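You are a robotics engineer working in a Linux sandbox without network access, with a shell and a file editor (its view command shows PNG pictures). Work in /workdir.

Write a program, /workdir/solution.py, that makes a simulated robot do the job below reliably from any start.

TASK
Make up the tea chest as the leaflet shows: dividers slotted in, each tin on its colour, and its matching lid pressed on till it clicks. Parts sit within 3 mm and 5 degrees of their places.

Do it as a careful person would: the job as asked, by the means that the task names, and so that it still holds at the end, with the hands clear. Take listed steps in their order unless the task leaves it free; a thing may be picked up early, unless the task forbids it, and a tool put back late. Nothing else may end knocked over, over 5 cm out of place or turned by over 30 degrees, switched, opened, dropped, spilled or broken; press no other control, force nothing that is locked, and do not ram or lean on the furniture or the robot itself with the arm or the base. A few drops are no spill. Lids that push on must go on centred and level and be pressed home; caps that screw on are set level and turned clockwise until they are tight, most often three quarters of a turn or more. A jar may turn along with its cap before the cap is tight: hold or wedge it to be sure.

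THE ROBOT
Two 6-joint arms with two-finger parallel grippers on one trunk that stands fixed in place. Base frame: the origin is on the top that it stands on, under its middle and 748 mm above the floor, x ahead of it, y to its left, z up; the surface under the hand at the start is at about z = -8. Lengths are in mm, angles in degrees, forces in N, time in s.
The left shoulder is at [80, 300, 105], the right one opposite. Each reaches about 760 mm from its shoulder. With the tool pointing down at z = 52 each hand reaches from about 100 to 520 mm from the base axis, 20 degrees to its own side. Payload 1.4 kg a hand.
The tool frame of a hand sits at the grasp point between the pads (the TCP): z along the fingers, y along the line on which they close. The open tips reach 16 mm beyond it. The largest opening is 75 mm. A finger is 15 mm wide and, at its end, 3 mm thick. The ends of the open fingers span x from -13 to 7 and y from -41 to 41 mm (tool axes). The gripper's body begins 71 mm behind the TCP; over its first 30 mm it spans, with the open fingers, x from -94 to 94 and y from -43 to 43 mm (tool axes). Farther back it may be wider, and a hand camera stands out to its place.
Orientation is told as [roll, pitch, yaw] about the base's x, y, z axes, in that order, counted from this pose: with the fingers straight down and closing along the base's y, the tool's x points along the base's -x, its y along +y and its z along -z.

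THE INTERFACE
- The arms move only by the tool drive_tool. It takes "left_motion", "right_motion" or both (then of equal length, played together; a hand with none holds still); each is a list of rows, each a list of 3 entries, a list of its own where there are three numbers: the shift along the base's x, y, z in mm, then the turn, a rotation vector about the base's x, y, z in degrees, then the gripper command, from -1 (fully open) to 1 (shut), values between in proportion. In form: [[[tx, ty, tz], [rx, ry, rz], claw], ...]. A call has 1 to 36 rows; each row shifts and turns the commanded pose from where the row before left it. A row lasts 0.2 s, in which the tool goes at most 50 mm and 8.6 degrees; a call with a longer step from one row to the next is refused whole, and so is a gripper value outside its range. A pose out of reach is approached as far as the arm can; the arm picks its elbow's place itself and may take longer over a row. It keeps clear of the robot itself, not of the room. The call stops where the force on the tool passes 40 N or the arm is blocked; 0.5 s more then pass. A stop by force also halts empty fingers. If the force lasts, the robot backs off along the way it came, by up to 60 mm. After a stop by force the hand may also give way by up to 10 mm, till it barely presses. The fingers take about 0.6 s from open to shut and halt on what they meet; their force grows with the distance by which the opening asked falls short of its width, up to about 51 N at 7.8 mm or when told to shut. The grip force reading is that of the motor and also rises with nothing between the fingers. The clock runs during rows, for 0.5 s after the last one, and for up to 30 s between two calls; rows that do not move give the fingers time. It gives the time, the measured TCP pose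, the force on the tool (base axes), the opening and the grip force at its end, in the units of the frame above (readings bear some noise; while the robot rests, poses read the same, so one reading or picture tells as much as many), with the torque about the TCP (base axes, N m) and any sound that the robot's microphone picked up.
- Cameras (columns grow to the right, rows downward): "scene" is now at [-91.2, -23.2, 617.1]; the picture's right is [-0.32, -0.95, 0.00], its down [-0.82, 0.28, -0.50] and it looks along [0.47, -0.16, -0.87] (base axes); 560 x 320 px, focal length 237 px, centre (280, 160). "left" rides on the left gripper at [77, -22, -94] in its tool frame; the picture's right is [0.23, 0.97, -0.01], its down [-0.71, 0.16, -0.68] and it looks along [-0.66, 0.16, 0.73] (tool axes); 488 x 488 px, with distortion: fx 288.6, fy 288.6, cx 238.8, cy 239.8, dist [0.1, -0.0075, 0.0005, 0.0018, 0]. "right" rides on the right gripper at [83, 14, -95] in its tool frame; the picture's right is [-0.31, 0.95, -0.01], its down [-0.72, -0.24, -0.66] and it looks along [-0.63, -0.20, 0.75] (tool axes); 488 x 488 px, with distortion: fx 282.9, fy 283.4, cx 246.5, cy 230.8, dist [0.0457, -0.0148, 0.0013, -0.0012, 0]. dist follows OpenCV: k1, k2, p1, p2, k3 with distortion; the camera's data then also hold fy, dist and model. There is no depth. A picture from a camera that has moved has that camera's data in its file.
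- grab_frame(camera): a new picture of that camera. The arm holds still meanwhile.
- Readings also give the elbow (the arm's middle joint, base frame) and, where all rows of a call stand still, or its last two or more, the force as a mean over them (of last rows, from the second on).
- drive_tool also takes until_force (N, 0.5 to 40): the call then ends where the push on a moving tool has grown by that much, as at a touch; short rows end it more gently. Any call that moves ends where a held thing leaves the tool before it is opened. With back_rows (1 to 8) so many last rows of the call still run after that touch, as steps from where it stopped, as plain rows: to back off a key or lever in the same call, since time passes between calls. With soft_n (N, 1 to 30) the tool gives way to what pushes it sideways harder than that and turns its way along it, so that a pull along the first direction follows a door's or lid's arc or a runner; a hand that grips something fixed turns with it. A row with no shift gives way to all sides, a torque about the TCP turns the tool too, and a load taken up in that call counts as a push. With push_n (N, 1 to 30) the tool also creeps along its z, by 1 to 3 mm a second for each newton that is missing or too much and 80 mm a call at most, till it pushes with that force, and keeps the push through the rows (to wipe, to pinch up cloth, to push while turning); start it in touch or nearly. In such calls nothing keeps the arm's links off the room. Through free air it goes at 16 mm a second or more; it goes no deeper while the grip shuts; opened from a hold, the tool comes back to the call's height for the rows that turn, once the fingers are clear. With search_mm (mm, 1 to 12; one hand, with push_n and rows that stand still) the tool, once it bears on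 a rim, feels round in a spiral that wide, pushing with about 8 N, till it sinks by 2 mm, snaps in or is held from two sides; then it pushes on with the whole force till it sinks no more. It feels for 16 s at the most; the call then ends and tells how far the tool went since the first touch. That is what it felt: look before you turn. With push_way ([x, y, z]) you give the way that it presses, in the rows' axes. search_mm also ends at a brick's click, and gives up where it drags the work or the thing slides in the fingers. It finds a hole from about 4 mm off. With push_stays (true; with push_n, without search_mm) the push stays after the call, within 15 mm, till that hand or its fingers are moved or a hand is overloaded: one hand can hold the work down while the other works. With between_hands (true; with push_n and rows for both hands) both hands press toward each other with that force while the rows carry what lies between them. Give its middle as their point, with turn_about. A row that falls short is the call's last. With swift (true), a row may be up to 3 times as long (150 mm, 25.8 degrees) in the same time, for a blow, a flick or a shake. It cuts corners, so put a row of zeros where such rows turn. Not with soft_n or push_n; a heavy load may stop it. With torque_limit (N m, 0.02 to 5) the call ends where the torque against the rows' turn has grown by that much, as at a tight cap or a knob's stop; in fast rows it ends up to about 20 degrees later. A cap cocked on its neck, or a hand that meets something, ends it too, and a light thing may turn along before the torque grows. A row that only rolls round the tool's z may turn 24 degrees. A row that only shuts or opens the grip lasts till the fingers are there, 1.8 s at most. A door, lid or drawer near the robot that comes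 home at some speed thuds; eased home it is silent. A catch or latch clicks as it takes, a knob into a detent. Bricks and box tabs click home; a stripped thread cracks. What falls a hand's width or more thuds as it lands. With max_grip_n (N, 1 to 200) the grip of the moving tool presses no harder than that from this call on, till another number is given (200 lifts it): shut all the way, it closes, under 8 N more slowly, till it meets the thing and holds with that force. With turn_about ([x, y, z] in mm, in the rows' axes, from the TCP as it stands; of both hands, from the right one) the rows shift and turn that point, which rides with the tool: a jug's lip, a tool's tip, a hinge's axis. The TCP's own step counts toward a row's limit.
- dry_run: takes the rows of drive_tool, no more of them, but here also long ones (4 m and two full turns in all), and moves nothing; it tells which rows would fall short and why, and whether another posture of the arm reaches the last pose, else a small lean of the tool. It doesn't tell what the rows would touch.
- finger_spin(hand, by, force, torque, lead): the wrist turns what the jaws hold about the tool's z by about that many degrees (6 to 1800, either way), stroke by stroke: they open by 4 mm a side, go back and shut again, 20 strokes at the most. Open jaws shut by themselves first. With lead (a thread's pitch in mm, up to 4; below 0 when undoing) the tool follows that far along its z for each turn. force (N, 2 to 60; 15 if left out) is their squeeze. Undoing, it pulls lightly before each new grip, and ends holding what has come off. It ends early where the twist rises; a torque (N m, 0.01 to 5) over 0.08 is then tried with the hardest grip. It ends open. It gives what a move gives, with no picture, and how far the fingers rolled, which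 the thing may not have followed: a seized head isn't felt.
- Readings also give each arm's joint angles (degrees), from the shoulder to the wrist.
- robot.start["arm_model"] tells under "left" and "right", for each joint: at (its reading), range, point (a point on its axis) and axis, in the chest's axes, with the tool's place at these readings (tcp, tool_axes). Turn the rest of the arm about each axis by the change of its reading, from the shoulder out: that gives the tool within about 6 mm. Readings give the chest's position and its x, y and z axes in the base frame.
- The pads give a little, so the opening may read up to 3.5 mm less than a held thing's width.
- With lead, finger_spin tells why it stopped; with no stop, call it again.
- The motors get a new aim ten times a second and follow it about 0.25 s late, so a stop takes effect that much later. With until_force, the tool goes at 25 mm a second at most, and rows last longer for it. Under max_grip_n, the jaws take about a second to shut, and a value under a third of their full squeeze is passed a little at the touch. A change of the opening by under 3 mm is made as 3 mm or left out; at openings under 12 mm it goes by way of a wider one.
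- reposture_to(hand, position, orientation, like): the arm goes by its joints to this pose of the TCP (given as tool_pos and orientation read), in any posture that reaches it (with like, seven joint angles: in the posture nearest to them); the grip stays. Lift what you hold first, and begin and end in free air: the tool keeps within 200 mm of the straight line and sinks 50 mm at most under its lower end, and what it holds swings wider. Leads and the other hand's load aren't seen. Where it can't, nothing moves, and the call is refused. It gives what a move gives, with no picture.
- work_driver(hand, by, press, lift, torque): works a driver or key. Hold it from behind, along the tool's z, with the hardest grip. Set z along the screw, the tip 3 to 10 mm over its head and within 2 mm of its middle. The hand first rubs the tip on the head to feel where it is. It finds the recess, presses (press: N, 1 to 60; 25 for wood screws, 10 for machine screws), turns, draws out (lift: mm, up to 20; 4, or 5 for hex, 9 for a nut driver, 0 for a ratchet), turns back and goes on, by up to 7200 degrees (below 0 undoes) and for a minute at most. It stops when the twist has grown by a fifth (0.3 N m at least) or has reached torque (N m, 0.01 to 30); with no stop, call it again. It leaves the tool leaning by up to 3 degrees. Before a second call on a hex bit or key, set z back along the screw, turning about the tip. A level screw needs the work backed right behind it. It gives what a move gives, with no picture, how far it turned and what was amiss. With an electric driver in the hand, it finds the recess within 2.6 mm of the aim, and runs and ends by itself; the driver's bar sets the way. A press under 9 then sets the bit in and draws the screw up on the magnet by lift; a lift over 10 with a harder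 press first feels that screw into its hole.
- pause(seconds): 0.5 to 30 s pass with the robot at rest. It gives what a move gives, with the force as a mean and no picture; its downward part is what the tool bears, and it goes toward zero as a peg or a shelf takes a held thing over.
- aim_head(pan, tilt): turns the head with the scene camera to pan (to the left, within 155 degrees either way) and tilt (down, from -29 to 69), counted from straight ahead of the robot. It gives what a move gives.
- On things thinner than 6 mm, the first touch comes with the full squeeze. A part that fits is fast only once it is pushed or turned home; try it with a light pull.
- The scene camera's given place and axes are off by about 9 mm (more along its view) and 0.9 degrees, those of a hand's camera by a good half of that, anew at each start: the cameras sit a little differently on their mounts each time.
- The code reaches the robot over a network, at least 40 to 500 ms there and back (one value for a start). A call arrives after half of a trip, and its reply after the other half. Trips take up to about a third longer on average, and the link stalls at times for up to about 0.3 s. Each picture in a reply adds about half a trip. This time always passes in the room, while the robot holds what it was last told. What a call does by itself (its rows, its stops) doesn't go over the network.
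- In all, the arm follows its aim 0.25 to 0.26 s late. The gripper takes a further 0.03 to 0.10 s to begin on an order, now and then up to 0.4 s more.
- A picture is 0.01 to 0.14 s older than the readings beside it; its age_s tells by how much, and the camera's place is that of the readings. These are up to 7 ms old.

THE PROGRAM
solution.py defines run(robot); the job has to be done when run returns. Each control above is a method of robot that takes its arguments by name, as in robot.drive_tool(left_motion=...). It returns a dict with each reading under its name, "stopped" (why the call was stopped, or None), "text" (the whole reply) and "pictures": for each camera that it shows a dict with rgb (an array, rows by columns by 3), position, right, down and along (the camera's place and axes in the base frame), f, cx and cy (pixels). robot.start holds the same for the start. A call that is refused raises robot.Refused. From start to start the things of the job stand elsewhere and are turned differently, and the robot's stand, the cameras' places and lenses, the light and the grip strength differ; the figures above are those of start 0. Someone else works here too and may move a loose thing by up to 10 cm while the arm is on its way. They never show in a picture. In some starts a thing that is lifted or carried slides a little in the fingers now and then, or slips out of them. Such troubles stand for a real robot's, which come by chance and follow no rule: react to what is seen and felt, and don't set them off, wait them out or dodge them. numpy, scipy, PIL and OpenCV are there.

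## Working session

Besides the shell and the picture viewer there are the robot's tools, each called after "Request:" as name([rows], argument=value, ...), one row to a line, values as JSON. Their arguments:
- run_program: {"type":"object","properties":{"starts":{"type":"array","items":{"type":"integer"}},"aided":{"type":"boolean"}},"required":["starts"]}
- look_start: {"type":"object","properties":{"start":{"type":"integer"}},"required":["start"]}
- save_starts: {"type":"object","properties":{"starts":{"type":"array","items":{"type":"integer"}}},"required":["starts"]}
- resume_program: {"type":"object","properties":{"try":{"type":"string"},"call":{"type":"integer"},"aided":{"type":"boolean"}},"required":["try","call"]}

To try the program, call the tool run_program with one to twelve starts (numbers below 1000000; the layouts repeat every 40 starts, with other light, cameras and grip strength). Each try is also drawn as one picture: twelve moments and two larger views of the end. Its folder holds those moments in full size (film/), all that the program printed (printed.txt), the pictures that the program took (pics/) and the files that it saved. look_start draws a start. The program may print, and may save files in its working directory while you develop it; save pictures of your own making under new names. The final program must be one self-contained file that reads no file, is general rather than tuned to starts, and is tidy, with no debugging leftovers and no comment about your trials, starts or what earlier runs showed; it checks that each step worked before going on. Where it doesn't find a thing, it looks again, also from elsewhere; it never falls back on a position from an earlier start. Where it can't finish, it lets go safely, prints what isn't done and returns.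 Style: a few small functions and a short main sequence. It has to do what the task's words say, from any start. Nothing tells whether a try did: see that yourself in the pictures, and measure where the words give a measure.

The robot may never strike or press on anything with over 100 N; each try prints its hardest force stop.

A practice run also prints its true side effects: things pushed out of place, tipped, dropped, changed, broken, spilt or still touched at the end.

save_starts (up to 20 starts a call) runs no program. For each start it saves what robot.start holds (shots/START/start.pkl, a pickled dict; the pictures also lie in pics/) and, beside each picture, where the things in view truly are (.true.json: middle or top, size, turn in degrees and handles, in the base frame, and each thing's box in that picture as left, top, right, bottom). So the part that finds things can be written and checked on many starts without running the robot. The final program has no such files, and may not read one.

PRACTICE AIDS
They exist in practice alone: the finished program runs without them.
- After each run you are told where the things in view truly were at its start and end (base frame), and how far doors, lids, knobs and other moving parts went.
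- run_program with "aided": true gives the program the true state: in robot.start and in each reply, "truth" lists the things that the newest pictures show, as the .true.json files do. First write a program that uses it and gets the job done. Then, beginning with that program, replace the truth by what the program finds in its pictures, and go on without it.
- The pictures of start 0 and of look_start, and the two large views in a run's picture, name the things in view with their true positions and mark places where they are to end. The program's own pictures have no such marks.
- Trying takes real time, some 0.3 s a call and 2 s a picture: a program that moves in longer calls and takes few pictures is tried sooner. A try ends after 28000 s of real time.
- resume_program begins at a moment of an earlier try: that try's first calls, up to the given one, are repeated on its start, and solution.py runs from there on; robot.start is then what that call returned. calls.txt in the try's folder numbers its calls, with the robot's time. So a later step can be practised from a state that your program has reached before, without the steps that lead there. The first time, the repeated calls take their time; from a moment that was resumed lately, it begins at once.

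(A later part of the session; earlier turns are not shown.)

```bash
cd /workdir/src; wc -l s*.py dbg.py; cat s1_geo.py; cat s8_job.py
```

```text
   220 s1_geo.py
   189 s2_vis.py
   136 s3_parts.py
   251 s4_find.py
   206 s5_arm.py
   364 s6_room.py
   129 s7_plan.py
   353 s8_job.py
    16 sb.py
    13 score.py
    13 show.py
    13 slips.py
   112 dbg.py
  2015 total
"""Makes up the tea chest: slots the dividers in, sets each tin on its colour and presses its lid on.

The head camera finds the parts. The hand cameras fit edge models of the chest and of the parts to their pictures,
which calibrates the arms and guides every grasp and every insertion. Lengths are in mm, angles in radians."""
import copy
import itertools

import cv2
import numpy as np
from scipy.optimize import least_squares, linear_sum_assignment
from scipy.spatial.transform import Rotation

DEGREE = np.pi / 180
UP = np.array([0.0, 0.0, 1.0])
DOWN = np.diag([-1.0, 1.0, -1.0])
RANDOM = np.random.default_rng(0)


class Setback(Exception):
    """A step did not work out; the job goes on from a fresh look."""


TROUBLES = (Setback, ValueError, IndexError)  # The last two come of a picture that leaves nothing to fit.


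# ---------------------------------------------------------------- geometry

def turn(vector):
    return Rotation.from_rotvec(np.reshape(vector, (-1, 3))).as_matrix().reshape(np.shape(vector) + (3,))


def rotvec(axes):
    return Rotation.from_matrix(axes).as_rotvec()


def rx(angle):
    return turn(np.multiply.outer(angle, [1.0, 0.0, 0.0]))


def ry(angle):
    return turn(np.multiply.outer(angle, [0.0, 1.0, 0.0]))


def rz(angle):
    return turn(np.multiply.outer(angle, UP))


def frame(position=(0, 0, 0), axes=np.eye(3)):
    """A 4 x 4 pose, or a stack of them."""
    pose = np.zeros(np.broadcast_shapes(np.shape(position)[:-1], np.shape(axes)[:-2]) + (4, 4))
    pose[..., :3, :3], pose[..., :3, 3], pose[..., 3, 3] = axes, position, 1.0
    return pose


def move(pose, points):
    return np.asarray(points, float) @ pose[:3, :3].T + pose[:3, 3]


def undo(pose):
    return np.linalg.inv(pose)


def length(vector):
    return np.linalg.norm(vector, axis=-1)


def unit(vector):
    return vector / (length(vector)[..., None] + 1e-12)


def raised(pose, height):
    return frame(height * UP) @ pose


def nudged(pose, twist):
    """The pose shifted by twist[:3] and turned about its own origin by twist[3:]."""
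    return frame(pose[:3, 3] + twist[:3], turn(twist[3:]) @ pose[:3, :3])


def offset(pose, goal):
    """The twist that nudges pose to goal."""
    return np.r_[goal[:3, 3] - pose[:3, 3], rotvec(goal[:3, :3] @ pose[:3, :3].T)]


def lean(pose):
    return np.arccos(np.clip(pose[2, 2], -1, 1))


def lattice(*ranges):
    return np.stack(np.meshgrid(*ranges), -1).reshape(-1, len(ranges)).astype(float)


def block(low, high):
    """A solid is (whether it is round about its z, its pose, its half sizes)."""
    return False, frame(np.add(low, high) / 2), np.abs(np.subtract(high, low)) / 2


def drum(radius, low, high, x=0.0, y=0.0):
    return True, frame((x, y, (low + high) / 2)), np.array([radius, radius, (high - low) / 2])


def hidden(eye, points, solids, grow=0.0):
    """Which of the points lie behind one of the solids."""
    behind = np.zeros(len(points), bool)
    for is_round, pose, half in solids:
        half = half + grow
        start = (eye - pose[:3, 3]) @ pose[:3, :3]
        way = (points - eye) @ pose[:3, :3] + 1e-9
        enter, leave = (-np.sign(way) * half - start) / way, (np.sign(way) * half - start) / way
        if is_round:
            square = (way[:, :2] ** 2).sum(1)
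            middle = -way[:, :2] @ start[:2] / square
            chord = np.sqrt(np.maximum(middle ** 2 - (start[:2] @ start[:2] - half[0] ** 2) / square, 0))
            enter[:, 0], leave[:, 0] = middle - chord, middle + chord
        behind |= np.maximum(enter.max(1), 0) < np.minimum(leave.min(1), 1)
    return behind


def distance(points, solids, far=100.0):
    """How far each point is from the nearest solid, up to far; below zero inside."""
    nearest = np.full(points.shape[:-1], far, float)
    low, high = points.reshape(-1, 3).min(0, initial=1e9) - far, points.reshape(-1, 3).max(0, initial=-1e9) + far
    for is_round, pose, half in solids:
        extent = np.abs(pose[:3, :3]) @ half
        if (pose[:3, 3] + extent < low).any() or (pose[:3, 3] - extent > high).any():
            continue
        x, y, z = np.moveaxis(np.abs((points - pose[:3, 3]) @ pose[:3, :3]), -1, 0)
        beyond = np.array([np.hypot(x, y) - half[0], z - half[2]] if is_round else [x - half[0], y - half[1], z - half[2]])
        nearest = np.minimum(nearest, np.sqrt((np.maximum(beyond, 0) ** 2).sum(0)) + np.minimum(beyond.max(0), 0))
    return nearest


# ---------------------------------------------------------------- the robot's build

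SIDE = {"left": 1.0, "right": -1.0}
UPPER_ARM, FOREARM, WRIST = 264.0, 252.24, 74.0
CRANK = np.array([44.0, 0.0, 166.3])
JOINT_LOW = np.array([-148, -88, 6, -74.2, -88, -118]) * DEGREE
JOINT_HIGH = np.array([148, 118, 161.2, 101.7, 88, 118]) * DEGREE
FULL_OPENING, PARKING_SWING = 75.0, 60 * DEGREE
# A finger from tip to root in the tool frame: z, x of its back edge, thickness. Its front is at FINGER_FRONT.
FINGER = np.array([[16, -4.9, 3.0], [-10.4, -29.8, 7.5], [-35, -50.7, 17.5], [-50, -65, 23.7], [-66, -95, 25]])
FINGER_FRONT = 6.3


def arm_base(hand):
    return np.array([60.0, 300.0 * SIDE[hand], 105.0])


def forward(hand, q):
    """Tool pose, joint places and joint axes for the joints (swing, shoulder, elbow, pitch, tilt, roll)."""
    swing = rz(q[..., 0])
    places = [arm_base(hand) + reach * swing[..., 0] for reach in (0.0, 20.0)]
    for joint, link_length in enumerate((UPPER_ARM, FOREARM, WRIST)):
        link = swing @ ry(q[..., 1:joint + 2].sum(-1))
        places.append(places[-1] + link[..., 2] * link_length)
    tool = link @ rx(q[..., 4]) @ rz(q[..., 5])
    axes = [swing[..., 2]] + [swing[..., 1]] * 3 + [link[..., 0], tool[..., 2]]
    return frame(places[-1] + tool @ CRANK, tool), np.stack(places + places[-1:], -2), np.stack(axes, -2)


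def inverse(hand, tool):
    """The joints for a tool pose, elbow up; beyond reach the elbow comes out straight."""
    wrist = tool[..., :3, 3] - tool[..., :3, :3] @ CRANK - arm_base(hand)
    swing = np.arctan2(wrist[..., 1], wrist[..., 0])
    axes = rz(-swing) @ tool[..., :3, :3]
    pitch = np.arctan2(axes[..., 0, 2], axes[..., 2, 2]) % (2 * np.pi)
    out, up = length(wrist[..., :2]) - 20 - WRIST * np.sin(pitch), wrist[..., 2] - WRIST * np.cos(pitch)
    elbow = np.arccos(np.clip((out ** 2 + up ** 2 - UPPER_ARM ** 2 - FOREARM ** 2) / (2 * UPPER_ARM * FOREARM), -1, 1))
    shoulder = np.arctan2(out, up) - np.arctan2(FOREARM * np.sin(elbow), UPPER_ARM + FOREARM * np.cos(elbow))
    tilt, roll = -np.arcsin(np.clip(axes[..., 1, 2], -1, 1)), np.arctan2(axes[..., 1, 0], axes[..., 1, 1])
    return np.stack([swing, shoulder, elbow, pitch - shoulder - elbow, tilt, roll], -1)


def jacobian(hand, q, point):
    """The twist of a point that rides on the tool, per turn of each joint."""
    _, places, axes = forward(hand, q)
    return np.hstack([np.cross(axes, point - places), axes]).T


def read_pose(reply, hand):
    axes = Rotation.from_euler("xyz", reply[hand + "_orientation"], degrees=True).as_matrix()
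    return frame(reply[hand + "_tool_pos"], axes @ DOWN)


def read_joints(reply, hand):
    """The motor angles, sharpened by the tool position, which is given in finer steps."""
    angle, side = reply[hand + "_joint angles"], SIDE[hand]
    q = DEGREE * np.array([-side * angle[0], angle[1], angle[3] - 13.76, angle[4] + 13.76,
                           side * (90 - angle[5]), -side * angle[6]])
    point = forward(hand, q)[0][:3, 3]
    lever = jacobian(hand, q, point)[:3]
    return q + lever.T @ np.linalg.solve(lever @ lever.T + 170.0 ** 2 * np.eye(3), reply[hand + "_tool_pos"] - point)


def finger_balls(opening):
    """Balls (x, y, z, radius) in the tool frame that stand for the fingers."""
    balls = []
    for z, count in ((14.4, 3), (8, 3), (0, 4), (-10, 4), (-22, 4), (-35, 4), (-50, 4)):
        back, thickness = (np.interp(-z, -FINGER[:, 0], FINGER[:, column]) for column in (1, 2))
        balls += [(x, side * (opening + thickness) / 2, z, thickness / 2) for side in (1, -1)
                  for x in np.linspace(back + thickness / 2, FINGER_FRONT - thickness / 2, count)]
    return np.array(balls)


def hand_balls(opening, camera):
    """Balls for the rest of the hand: finger carriages, body, camera and its bracket."""
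    balls = [(x, side * (opening / 2 + 14), -71, 10) for x in (-3, -30, -56, -80) for side in (1, -1)]
    balls += [(x, y, -86, 16) for x in (-14, -44, -76) for y in (-34, 0, 34)]
    balls += [(-44, 0, z, 33) for z in (-110, -140, -170)]
    return np.array(balls + [(*camera, 20), (45, camera[1] / 2, -106, 12), (10, 0, -112, 12)])


def link_balls(hand, q):
    """Balls for the arm's links in the base frame, as centres and radii."""
    _, places, axes = forward(hand, q)
    centres = [places[..., joint, :] + share * (places[..., joint + 1, :] - places[..., joint, :])
               for joint in (1, 2) for share in np.linspace(0, 1, 7)]
    centres += [places[..., 4, :] - reach * axes[..., 4, :] for reach in (0, 45)]
    return np.stack(centres, -2), np.array([45, 36, 33, 33, 36, 48, 55, 75, 70, 60, 50, 42, 42, 45, 42, 40])
from s7_plan import *  #DEV


# ---------------------------------------------------------------- handling the parts

def look_again(bench, arm, thing):
    """Brings the thing's pose up to date from close by; gives the picture."""
    view = arm.look()
    found = refit(bench, view, thing)
    if found.score < 0.5:
        bench.lose(thing)
        scan(bench, view)
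        raise Setback("it is no longer where it was")
    thing.pose, thing.readings = found.pose, found.readings
    return view


def take_hold(bench, arm, seat, thing, grip):
    """Comes down on the thing, checking on the way that it is still there and the right one, and grips it."""
    bench.use(arm)
    grip = best_spin(arm, thing, grip, bench.obstacles(thing))
    arm.set_jaws(FULL_OPENING)
    bench.travel(arm, arm.joints_for(backed_off(thing.pose @ grip, 75)))
    scan(bench, look_again(bench, arm, thing), 330.0)
    if thing is not (seat.thing or stock(bench).get(seat)):
        raise Setback("from close by, it is not the part that is wanted")
    grip = best_spin(arm, thing, grip, bench.obstacles(thing), arm.tool)
    arm.slide(backed_off(thing.pose @ grip, 34))
    look_again(bench, arm, thing)
    tool = thing.pose @ grip
    arm.set_jaws(thing.width + 11)
    arm.settle(backed_off(tool, 22), 1.5, 4.0, 2.0)
    arm.slide(tool, 0.3)
    arm.settle(tool, 1.2, 1.5, 1.5)
    arm.set_jaws(0.0)
    if abs(arm.opening + 1.5 - thing.width) > 3:
        raise Setback("the fingers did not get it")
    bench.loose = [other for other in bench.loose if other is not thing]
    pose = undo(arm.tool) @ thing.pose
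    pose = frame(pose[:3, 3] * [1, 0, 1], ry(rotvec((pose @ grip)[:3, :3])[1]) @ grip[:3, :3].T)
    arm.held = arm.gripped = thing.posed(pose)


def check_hold(arm, view, screens=(), turned=1.0):
    """Measures how the held thing sits between the fingers, where it may have slid or, if it was pushed, turned."""
    thing, flat = arm.held.posed(arm.tool @ arm.gripped.pose), arm.held.kind in DIVIDER_HALF
    lever, play = thing.pose[:3, 3] - move(arm.tool, PAD), 0.5 if flat else 0.02
    steady, slid = (doubt_of(np.array([shift, 0.5, shift]), np.array([play, degrees, play]), lever, arm.tool[:3, :3])
                    for shift, degrees in ((1.0, 1.6 * play), (5.5 / turned, (2.5 if flat else 5.0) * turned)))
    found = second_opinion(view, thing, thing.fitted(view, steady, screens, 2), slid, screens, 0.045 if flat else 0.1)
    if found.score < 0.25 or arm.opening < thing.width - 4.5 + flat * 1.5:
        raise Setback("it does not sit well in the fingers")
    arm.held = found.posed(undo(arm.tool) @ found.pose)
    if length(found.cloud() - thing.cloud()).max() > 4:
        arm.gripped = arm.held


def let_go(arm):
    """Opens the fingers a little and draws them back."""
    arm.held = None
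    arm.set_jaws(arm.opening + 10)
    arm.slide(backed_off(arm.tool, 50))


def set_down(bench, arm, place):
    tool = place.pose @ best_spin(arm, place, undo(arm.held.pose), bench.obstacles())
    bench.travel(arm, arm.joints_for(raised(tool, 45)))
    arm.settle(raised(tool, 4), 3.0, 3.0, 3.0)
    arm.slide(raised(tool, -3), 0.0)
    bench.loose.append(arm.load.posed(frame((arm.load.middle - place.middle) * [1, 1, 0]) @ place.pose))
    let_go(arm)


def draw_near(bench, arm, thing):
    """Hooks the shut fingers over the far side of a part that lies too far off for a grip, and pulls it in."""
    out = unit((thing.middle - arm_base(arm.hand)) * [1, 1, 0])
    tip = thing.middle * [1, 1, 0] + (thing.width / 2 + 12) * out + (thing.cloud()[:, 2].max() - 6) * UP
    tools = frame(tip, rz(np.arctan2(out[1], out[0])) @ ry(127 * DEGREE) @ rz(np.array([95, -95]) * DEGREE)) @ frame(-FINGERTIP)
    costs = pose_costs(arm, tools, -9, bench.obstacles(thing))
    if costs.min() >= NO_WAY:
        raise Setback("it lies out of reach")
    tool, pull = tools[costs.argmin()], frame(-50 * out)
    bench.use(arm)
    arm.set_jaws(0.0)
    bench.travel(arm, arm.joints_for(raised(tool, 35)))
    for pose in (tool, pull @ tool, raised(pull @ tool, 50)):
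        arm.slide(pose, 0.0)
    thing.pose = pull @ thing.pose


# ---------------------------------------------------------------- putting the parts in

ENTRY = {"long": RIM, "short": RIM, "tin": DIVIDER_HEIGHT, "lid": TIN_HEIGHT - LID_SEAT}


def register(bench, view, screens=()):
    """Corrects the view's pose by the chest in it; gives the transform from true poses to those that the arm reads."""
    chest = bench.sight_chest(view, screens=screens)
    if chest.score < 0.45:
        raise Setback("the chest does not show")
    misreading = chest.pose @ undo(bench.chest.pose)
    view.pose = undo(misreading) @ view.pose
    return misreading


def sight_seated(bench, view, seat, thing, screens=()):
    """The part in this seat, where a registered view shows it."""
    screens = solids_of([bench.chest] + bench.parts(seat.thing)) + list(screens)
    goal, shift = seat.goal(bench.chest), 2.0 if seat.kind in ROUND else 0.4
    thing = thing.posed(frame((thing.middle - goal.middle) * [1, 1, 0]) @ goal.pose)
    thing.snug = seat.kind == "lid"
    found = upright_fit(view, thing, shift, screens)
    found.snug = thing.snug = seat.clicked
    return second_opinion(view, thing, found, doubt_of(np.array([shift, shift, 3]), 2 + 2 * shift), screens, 0.1)


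def surroundings(bench, seat):
    return solids_of([bench.chest] + bench.parts(seat.below and seat.below.thing))


def line_up(bench, arm, seat, spin, height, shift=np.zeros(3)):
    """Holds the part exactly over its seat at this height; gives the tool's pose for the seated part."""
    for _ in range(4):
        view = arm.look()
        check_hold(arm, view, surroundings(bench, seat))
        misreading, goal = register(bench, view, arm.load.solids()), seat.goal(bench.chest).pose
        if seat.kind == "lid":
            tin = sight_seated(bench, view, seat.below, seat.below.thing, arm.load.posed(undo(misreading) @ arm.load.pose).solids())
            goal[:3, 3] = (tin if tin.score > 0.45 and lean(tin.pose) < 0.5 * DEGREE else seat.below.thing).at(LID_SEAT * UP)
        tool, before = misreading @ frame(shift) @ goal @ spin @ undo(arm.held.pose), arm.motors
        arm.settle(raised(tool, height), 0.45, 1.8, 2.0 if seat.kind in ROUND else 0.3, arm.held.pose[:3, 3])
        if np.abs(arm.motors - before).max() < 0.3 * DEGREE:
            break
    return tool


def height_over(arm, tool):
    return (arm.load.pose - tool @ arm.held.pose)[2, 3]


def start_in(bench, arm, seat, spin):
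    """Lowers the part past the mouth of its seat. Where it catches, it turns in the fingers, which tells what to mend."""
    entry, depth, shift = ENTRY[seat.kind] * Thing.scale, 4.5 if seat.kind == "lid" else 8.0, np.zeros(3)
    for sideways in (0, 0, 1.2, -1.2, 0, 2, -2):
        tool = line_up(bench, arm, seat, spin, entry + 4, shift + sideways * arm.tool[:3, 1])
        before = arm.held.cloud()
        arm.sink(height_over(arm, tool) - entry + depth)
        check_hold(arm, arm.look(), surroundings(bench, seat), 2.5)
        risen = (arm.load.cloud() - move(arm.tool, before))[:, 2]
        if np.ptp(risen) < depth and height_over(arm, tool) < entry - depth / 2:
            return tool
        if np.ptp(risen) >= depth:
            shift += unit((arm.load.cloud()[risen.argmax()] - arm.load.middle) * [1, 1, 0]) * (1.8 if seat.kind == "lid" else -1.2)
        arm.slide(raised(arm.tool, depth + 10), 0.0)
        best_spin(arm, seat.goal(bench.chest), undo(arm.held.pose), bench.obstacles())
    raise Setback("it catches on the mouth of its seat")


def slot_divider(bench, arm, seat, spin):
    for _ in range(3):
        tool = start_in(bench, arm, seat, spin)
        arm.slide(tool, 0.0)
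        for force in (2, 7, 15):
            if height_over(arm, tool) > 0.8:
                arm.press(force, PAD)
        if height_over(arm, tool) < 5:
            return
        arm.slide(raised(tool, 60))
        check_hold(arm, arm.look(), turned=5.0)
    raise Setback("it sticks in its slots")


def centre(bench, arm, seat):
    """Shifts a tin that stands in its cell, still held by its body or its lid, into the middle."""
    for _ in range(3):
        view = arm.look()
        held = arm.load.posed(undo(register(bench, view, arm.load.solids())) @ arm.load.pose)
        found = sight_seated(bench, view, seat, held)
        error = (found.middle - seat.goal(bench.chest).middle) * [1, 1, 0]
        if length(error) < 1.0 or found.score < 0.45:
            return
        tool = frame(-error) @ arm.tool
        arm.slide(raised(tool, 6), 0.0)
        arm.settle(raised(tool, 4), 0.45, 1.8, 2.0)
        arm.sink((arm.tool - tool)[2, 3] + 1)


def stand_tin(bench, arm, seat, spin):
    arm.slide(raised(line_up(bench, arm, seat, spin, DIVIDER_HEIGHT * Thing.scale + 8), 4))
    tool = line_up(bench, arm, seat, spin, 3.5)
    arm.sink(height_over(arm, tool) + 2.5)
    centre(bench, arm, seat)


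def press_till_click(arm, seat, point, forces):
    for force in forces:
        if not arm.clicked:
            arm.press(force, point)
    seat.clicked = arm.clicked


def press_lid(bench, arm, seat, spin):
    arm.clicked = False
    start_in(bench, arm, seat, spin)
    press_till_click(arm, seat, arm.held.middle, (7, 14, 21))
    if seat.clicked:
        centre(bench, arm, seat)


def leave(bench, arm, seat):
    """Lets go of the part in its seat."""
    seat.thing = arm.held.posed(seat.goal(bench.chest).pose)
    seat.outlook = arm, backed_off(arm.tool, 50)
    let_go(arm)


def put_in(bench, arm, seat):
    """Takes the held part to its seat and leaves it there."""
    goal = seat.goal(bench.chest)
    grip = best_spin(arm, goal, undo(arm.held.pose), bench.obstacles())
    bench.travel(arm, arm.joints_for(raised(goal.pose @ grip, ENTRY[seat.kind] + 28)))
    arm.slide(raised(goal.pose @ grip, ENTRY[seat.kind] + 15))
    {"tin": stand_tin, "lid": press_lid}.get(seat.kind, slot_divider)(bench, arm, seat, grip @ arm.held.pose)
    leave(bench, arm, seat)


def push_home(arm, seat):
    """Presses on the middle of the lid with the shut fingers."""
    start, tool = arm.tool, frame(seat.thing.at(LID_HEIGHT * UP), arm.tool[:3, :3]) @ frame(-FINGERTIP)
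    arm.set_jaws(0.0)
    arm.settle(raised(tool, 8), 1.5, 3.0, 5.0)
    arm.clicked = False
    arm.sink(9)
    press_till_click(arm, seat, FINGERTIP, (10, 20, 28, 34))
    arm.slide(start)


# ---------------------------------------------------------------- the job

def fetch(bench, seat):
    """Brings the seat's part one leg nearer: into the seat, or to a place where it can be gripped anew."""
    if seat not in stock(bench):
        search(bench, seat)
    thing = stock(bench).get(seat)
    if not thing:
        raise Setback("it has not been found")
    way, arm = min(((length(thing.middle - arm_base(arm.hand)), arm) for arm in bench.arms), key=lambda pair: pair[0])
    if way > 640 and grip_costs(bench, thing, bench.obstacles(thing)).min() >= NO_WAY:
        return draw_near(bench, arm, thing)
    arm, grip, stopover = plan(bench, thing, seat)
    take_hold(bench, arm, seat, thing, grip)
    arm.slide(raised(arm.tool, 50))
    check_hold(arm, arm.look())
    if stopover:
        set_down(bench, arm, stopover)
    else:
        put_in(bench, arm, seat)


def inspect(bench, seat):
    """Looks at the part in its seat; gives how far it is from its place."""
    arm, tool = seat.outlook
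    bench.use(arm)
    if length(offset(arm.tool, tool)) > 12:
        bench.travel(arm, arm.joints_for(tool))
    arm.set_jaws(FULL_OPENING)
    view = arm.look()
    register(bench, view)
    found = sight_seated(bench, view, seat, seat.thing)
    if found.score < 0.4 and not seat.clicked:
        bench.lose(seat.thing)
        seat.thing = None
        raise Setback("it is not in its seat")
    seat.thing = found
    return found.middle - seat.goal(bench.chest).middle


def mend(bench, seat):
    """Presses a lid that has not clicked, shifts a closed tin, and takes anything else for a loose part again."""
    if seat.kind == "lid" and not seat.clicked and lean(seat.thing.pose) < 9 * DEGREE:
        push_home(bench.busy, seat)
        if seat.clicked:
            return
    if seat.clicked:
        arm, grip, _ = plan(bench, seat.thing, seat)
        take_hold(bench, arm, seat, seat.thing, grip)
        centre(bench, arm, seat)
        leave(bench, arm, seat)
    else:
        bench.loose.append(seat.thing)
        seat.thing = None


def recover(bench, seat):
    """Gets the hand clear after a setback; what it still holds is set down in a free place."""
    arm, goal = bench.busy, seat.goal(bench.chest)
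    over_seat = arm.held and length((arm.load.middle - goal.middle)[:2]) < 15
    if over_seat and (seat.clicked or arm.opening < 1.5):
        return leave(bench, arm, seat)
    if arm.held and arm.opening < 1.5:
        bench.lose(arm.load)
    elif arm.held:
        arm.slide(raised(arm.tool, 40))
        return set_down(bench, arm, resting_place(bench, arm))
    let_go(arm)


def persist(step, *arguments):
    """Tries a step up to three times."""
    for _ in range(3):
        try:
            return step(*arguments)
        except TROUBLES as setback:
            print(f"Setback in {step.__name__}: {setback}")


def fill(bench, seat, tolerance):
    """Works on one seat till a look shows its part in place."""
    seat.done, upset, setbacks = False, False, []
    for _ in range(14):
        try:
            if upset:
                recover(bench, seat)
                upset = False
            if not seat.thing:
                fetch(bench, seat)
            if seat.thing:
                error = inspect(bench, seat)
                if length(error) < tolerance and lean(seat.thing.pose) < 3.5 * DEGREE and (seat.kind != "lid" or seat.clicked):
                    seat.done = True
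                    return
                mend(bench, seat)
                tolerance = min(tolerance + 0.25, 2.7)
        except TROUBLES as setback:
            upset, setbacks = True, setbacks + [str(setback)]
            if setbacks.count(setbacks[-1]) > 3:
                break
    if upset:
        persist(recover, bench, seat)


def run(robot):
    bench = Bench(robot)
    persist(calibrate, bench)
    persist(take_stock, bench, 28)
    for seat in bench.seats:
        if not seat.below or seat.below.thing:
            fill(bench, seat, 1.8)
    for seat in bench.seats:
        if seat.clicked:
            fill(bench, seat, 2.1)
    persist(bench.park, bench.busy)
    print("Not done:", [seat.name for seat in bench.seats if not seat.done])
```

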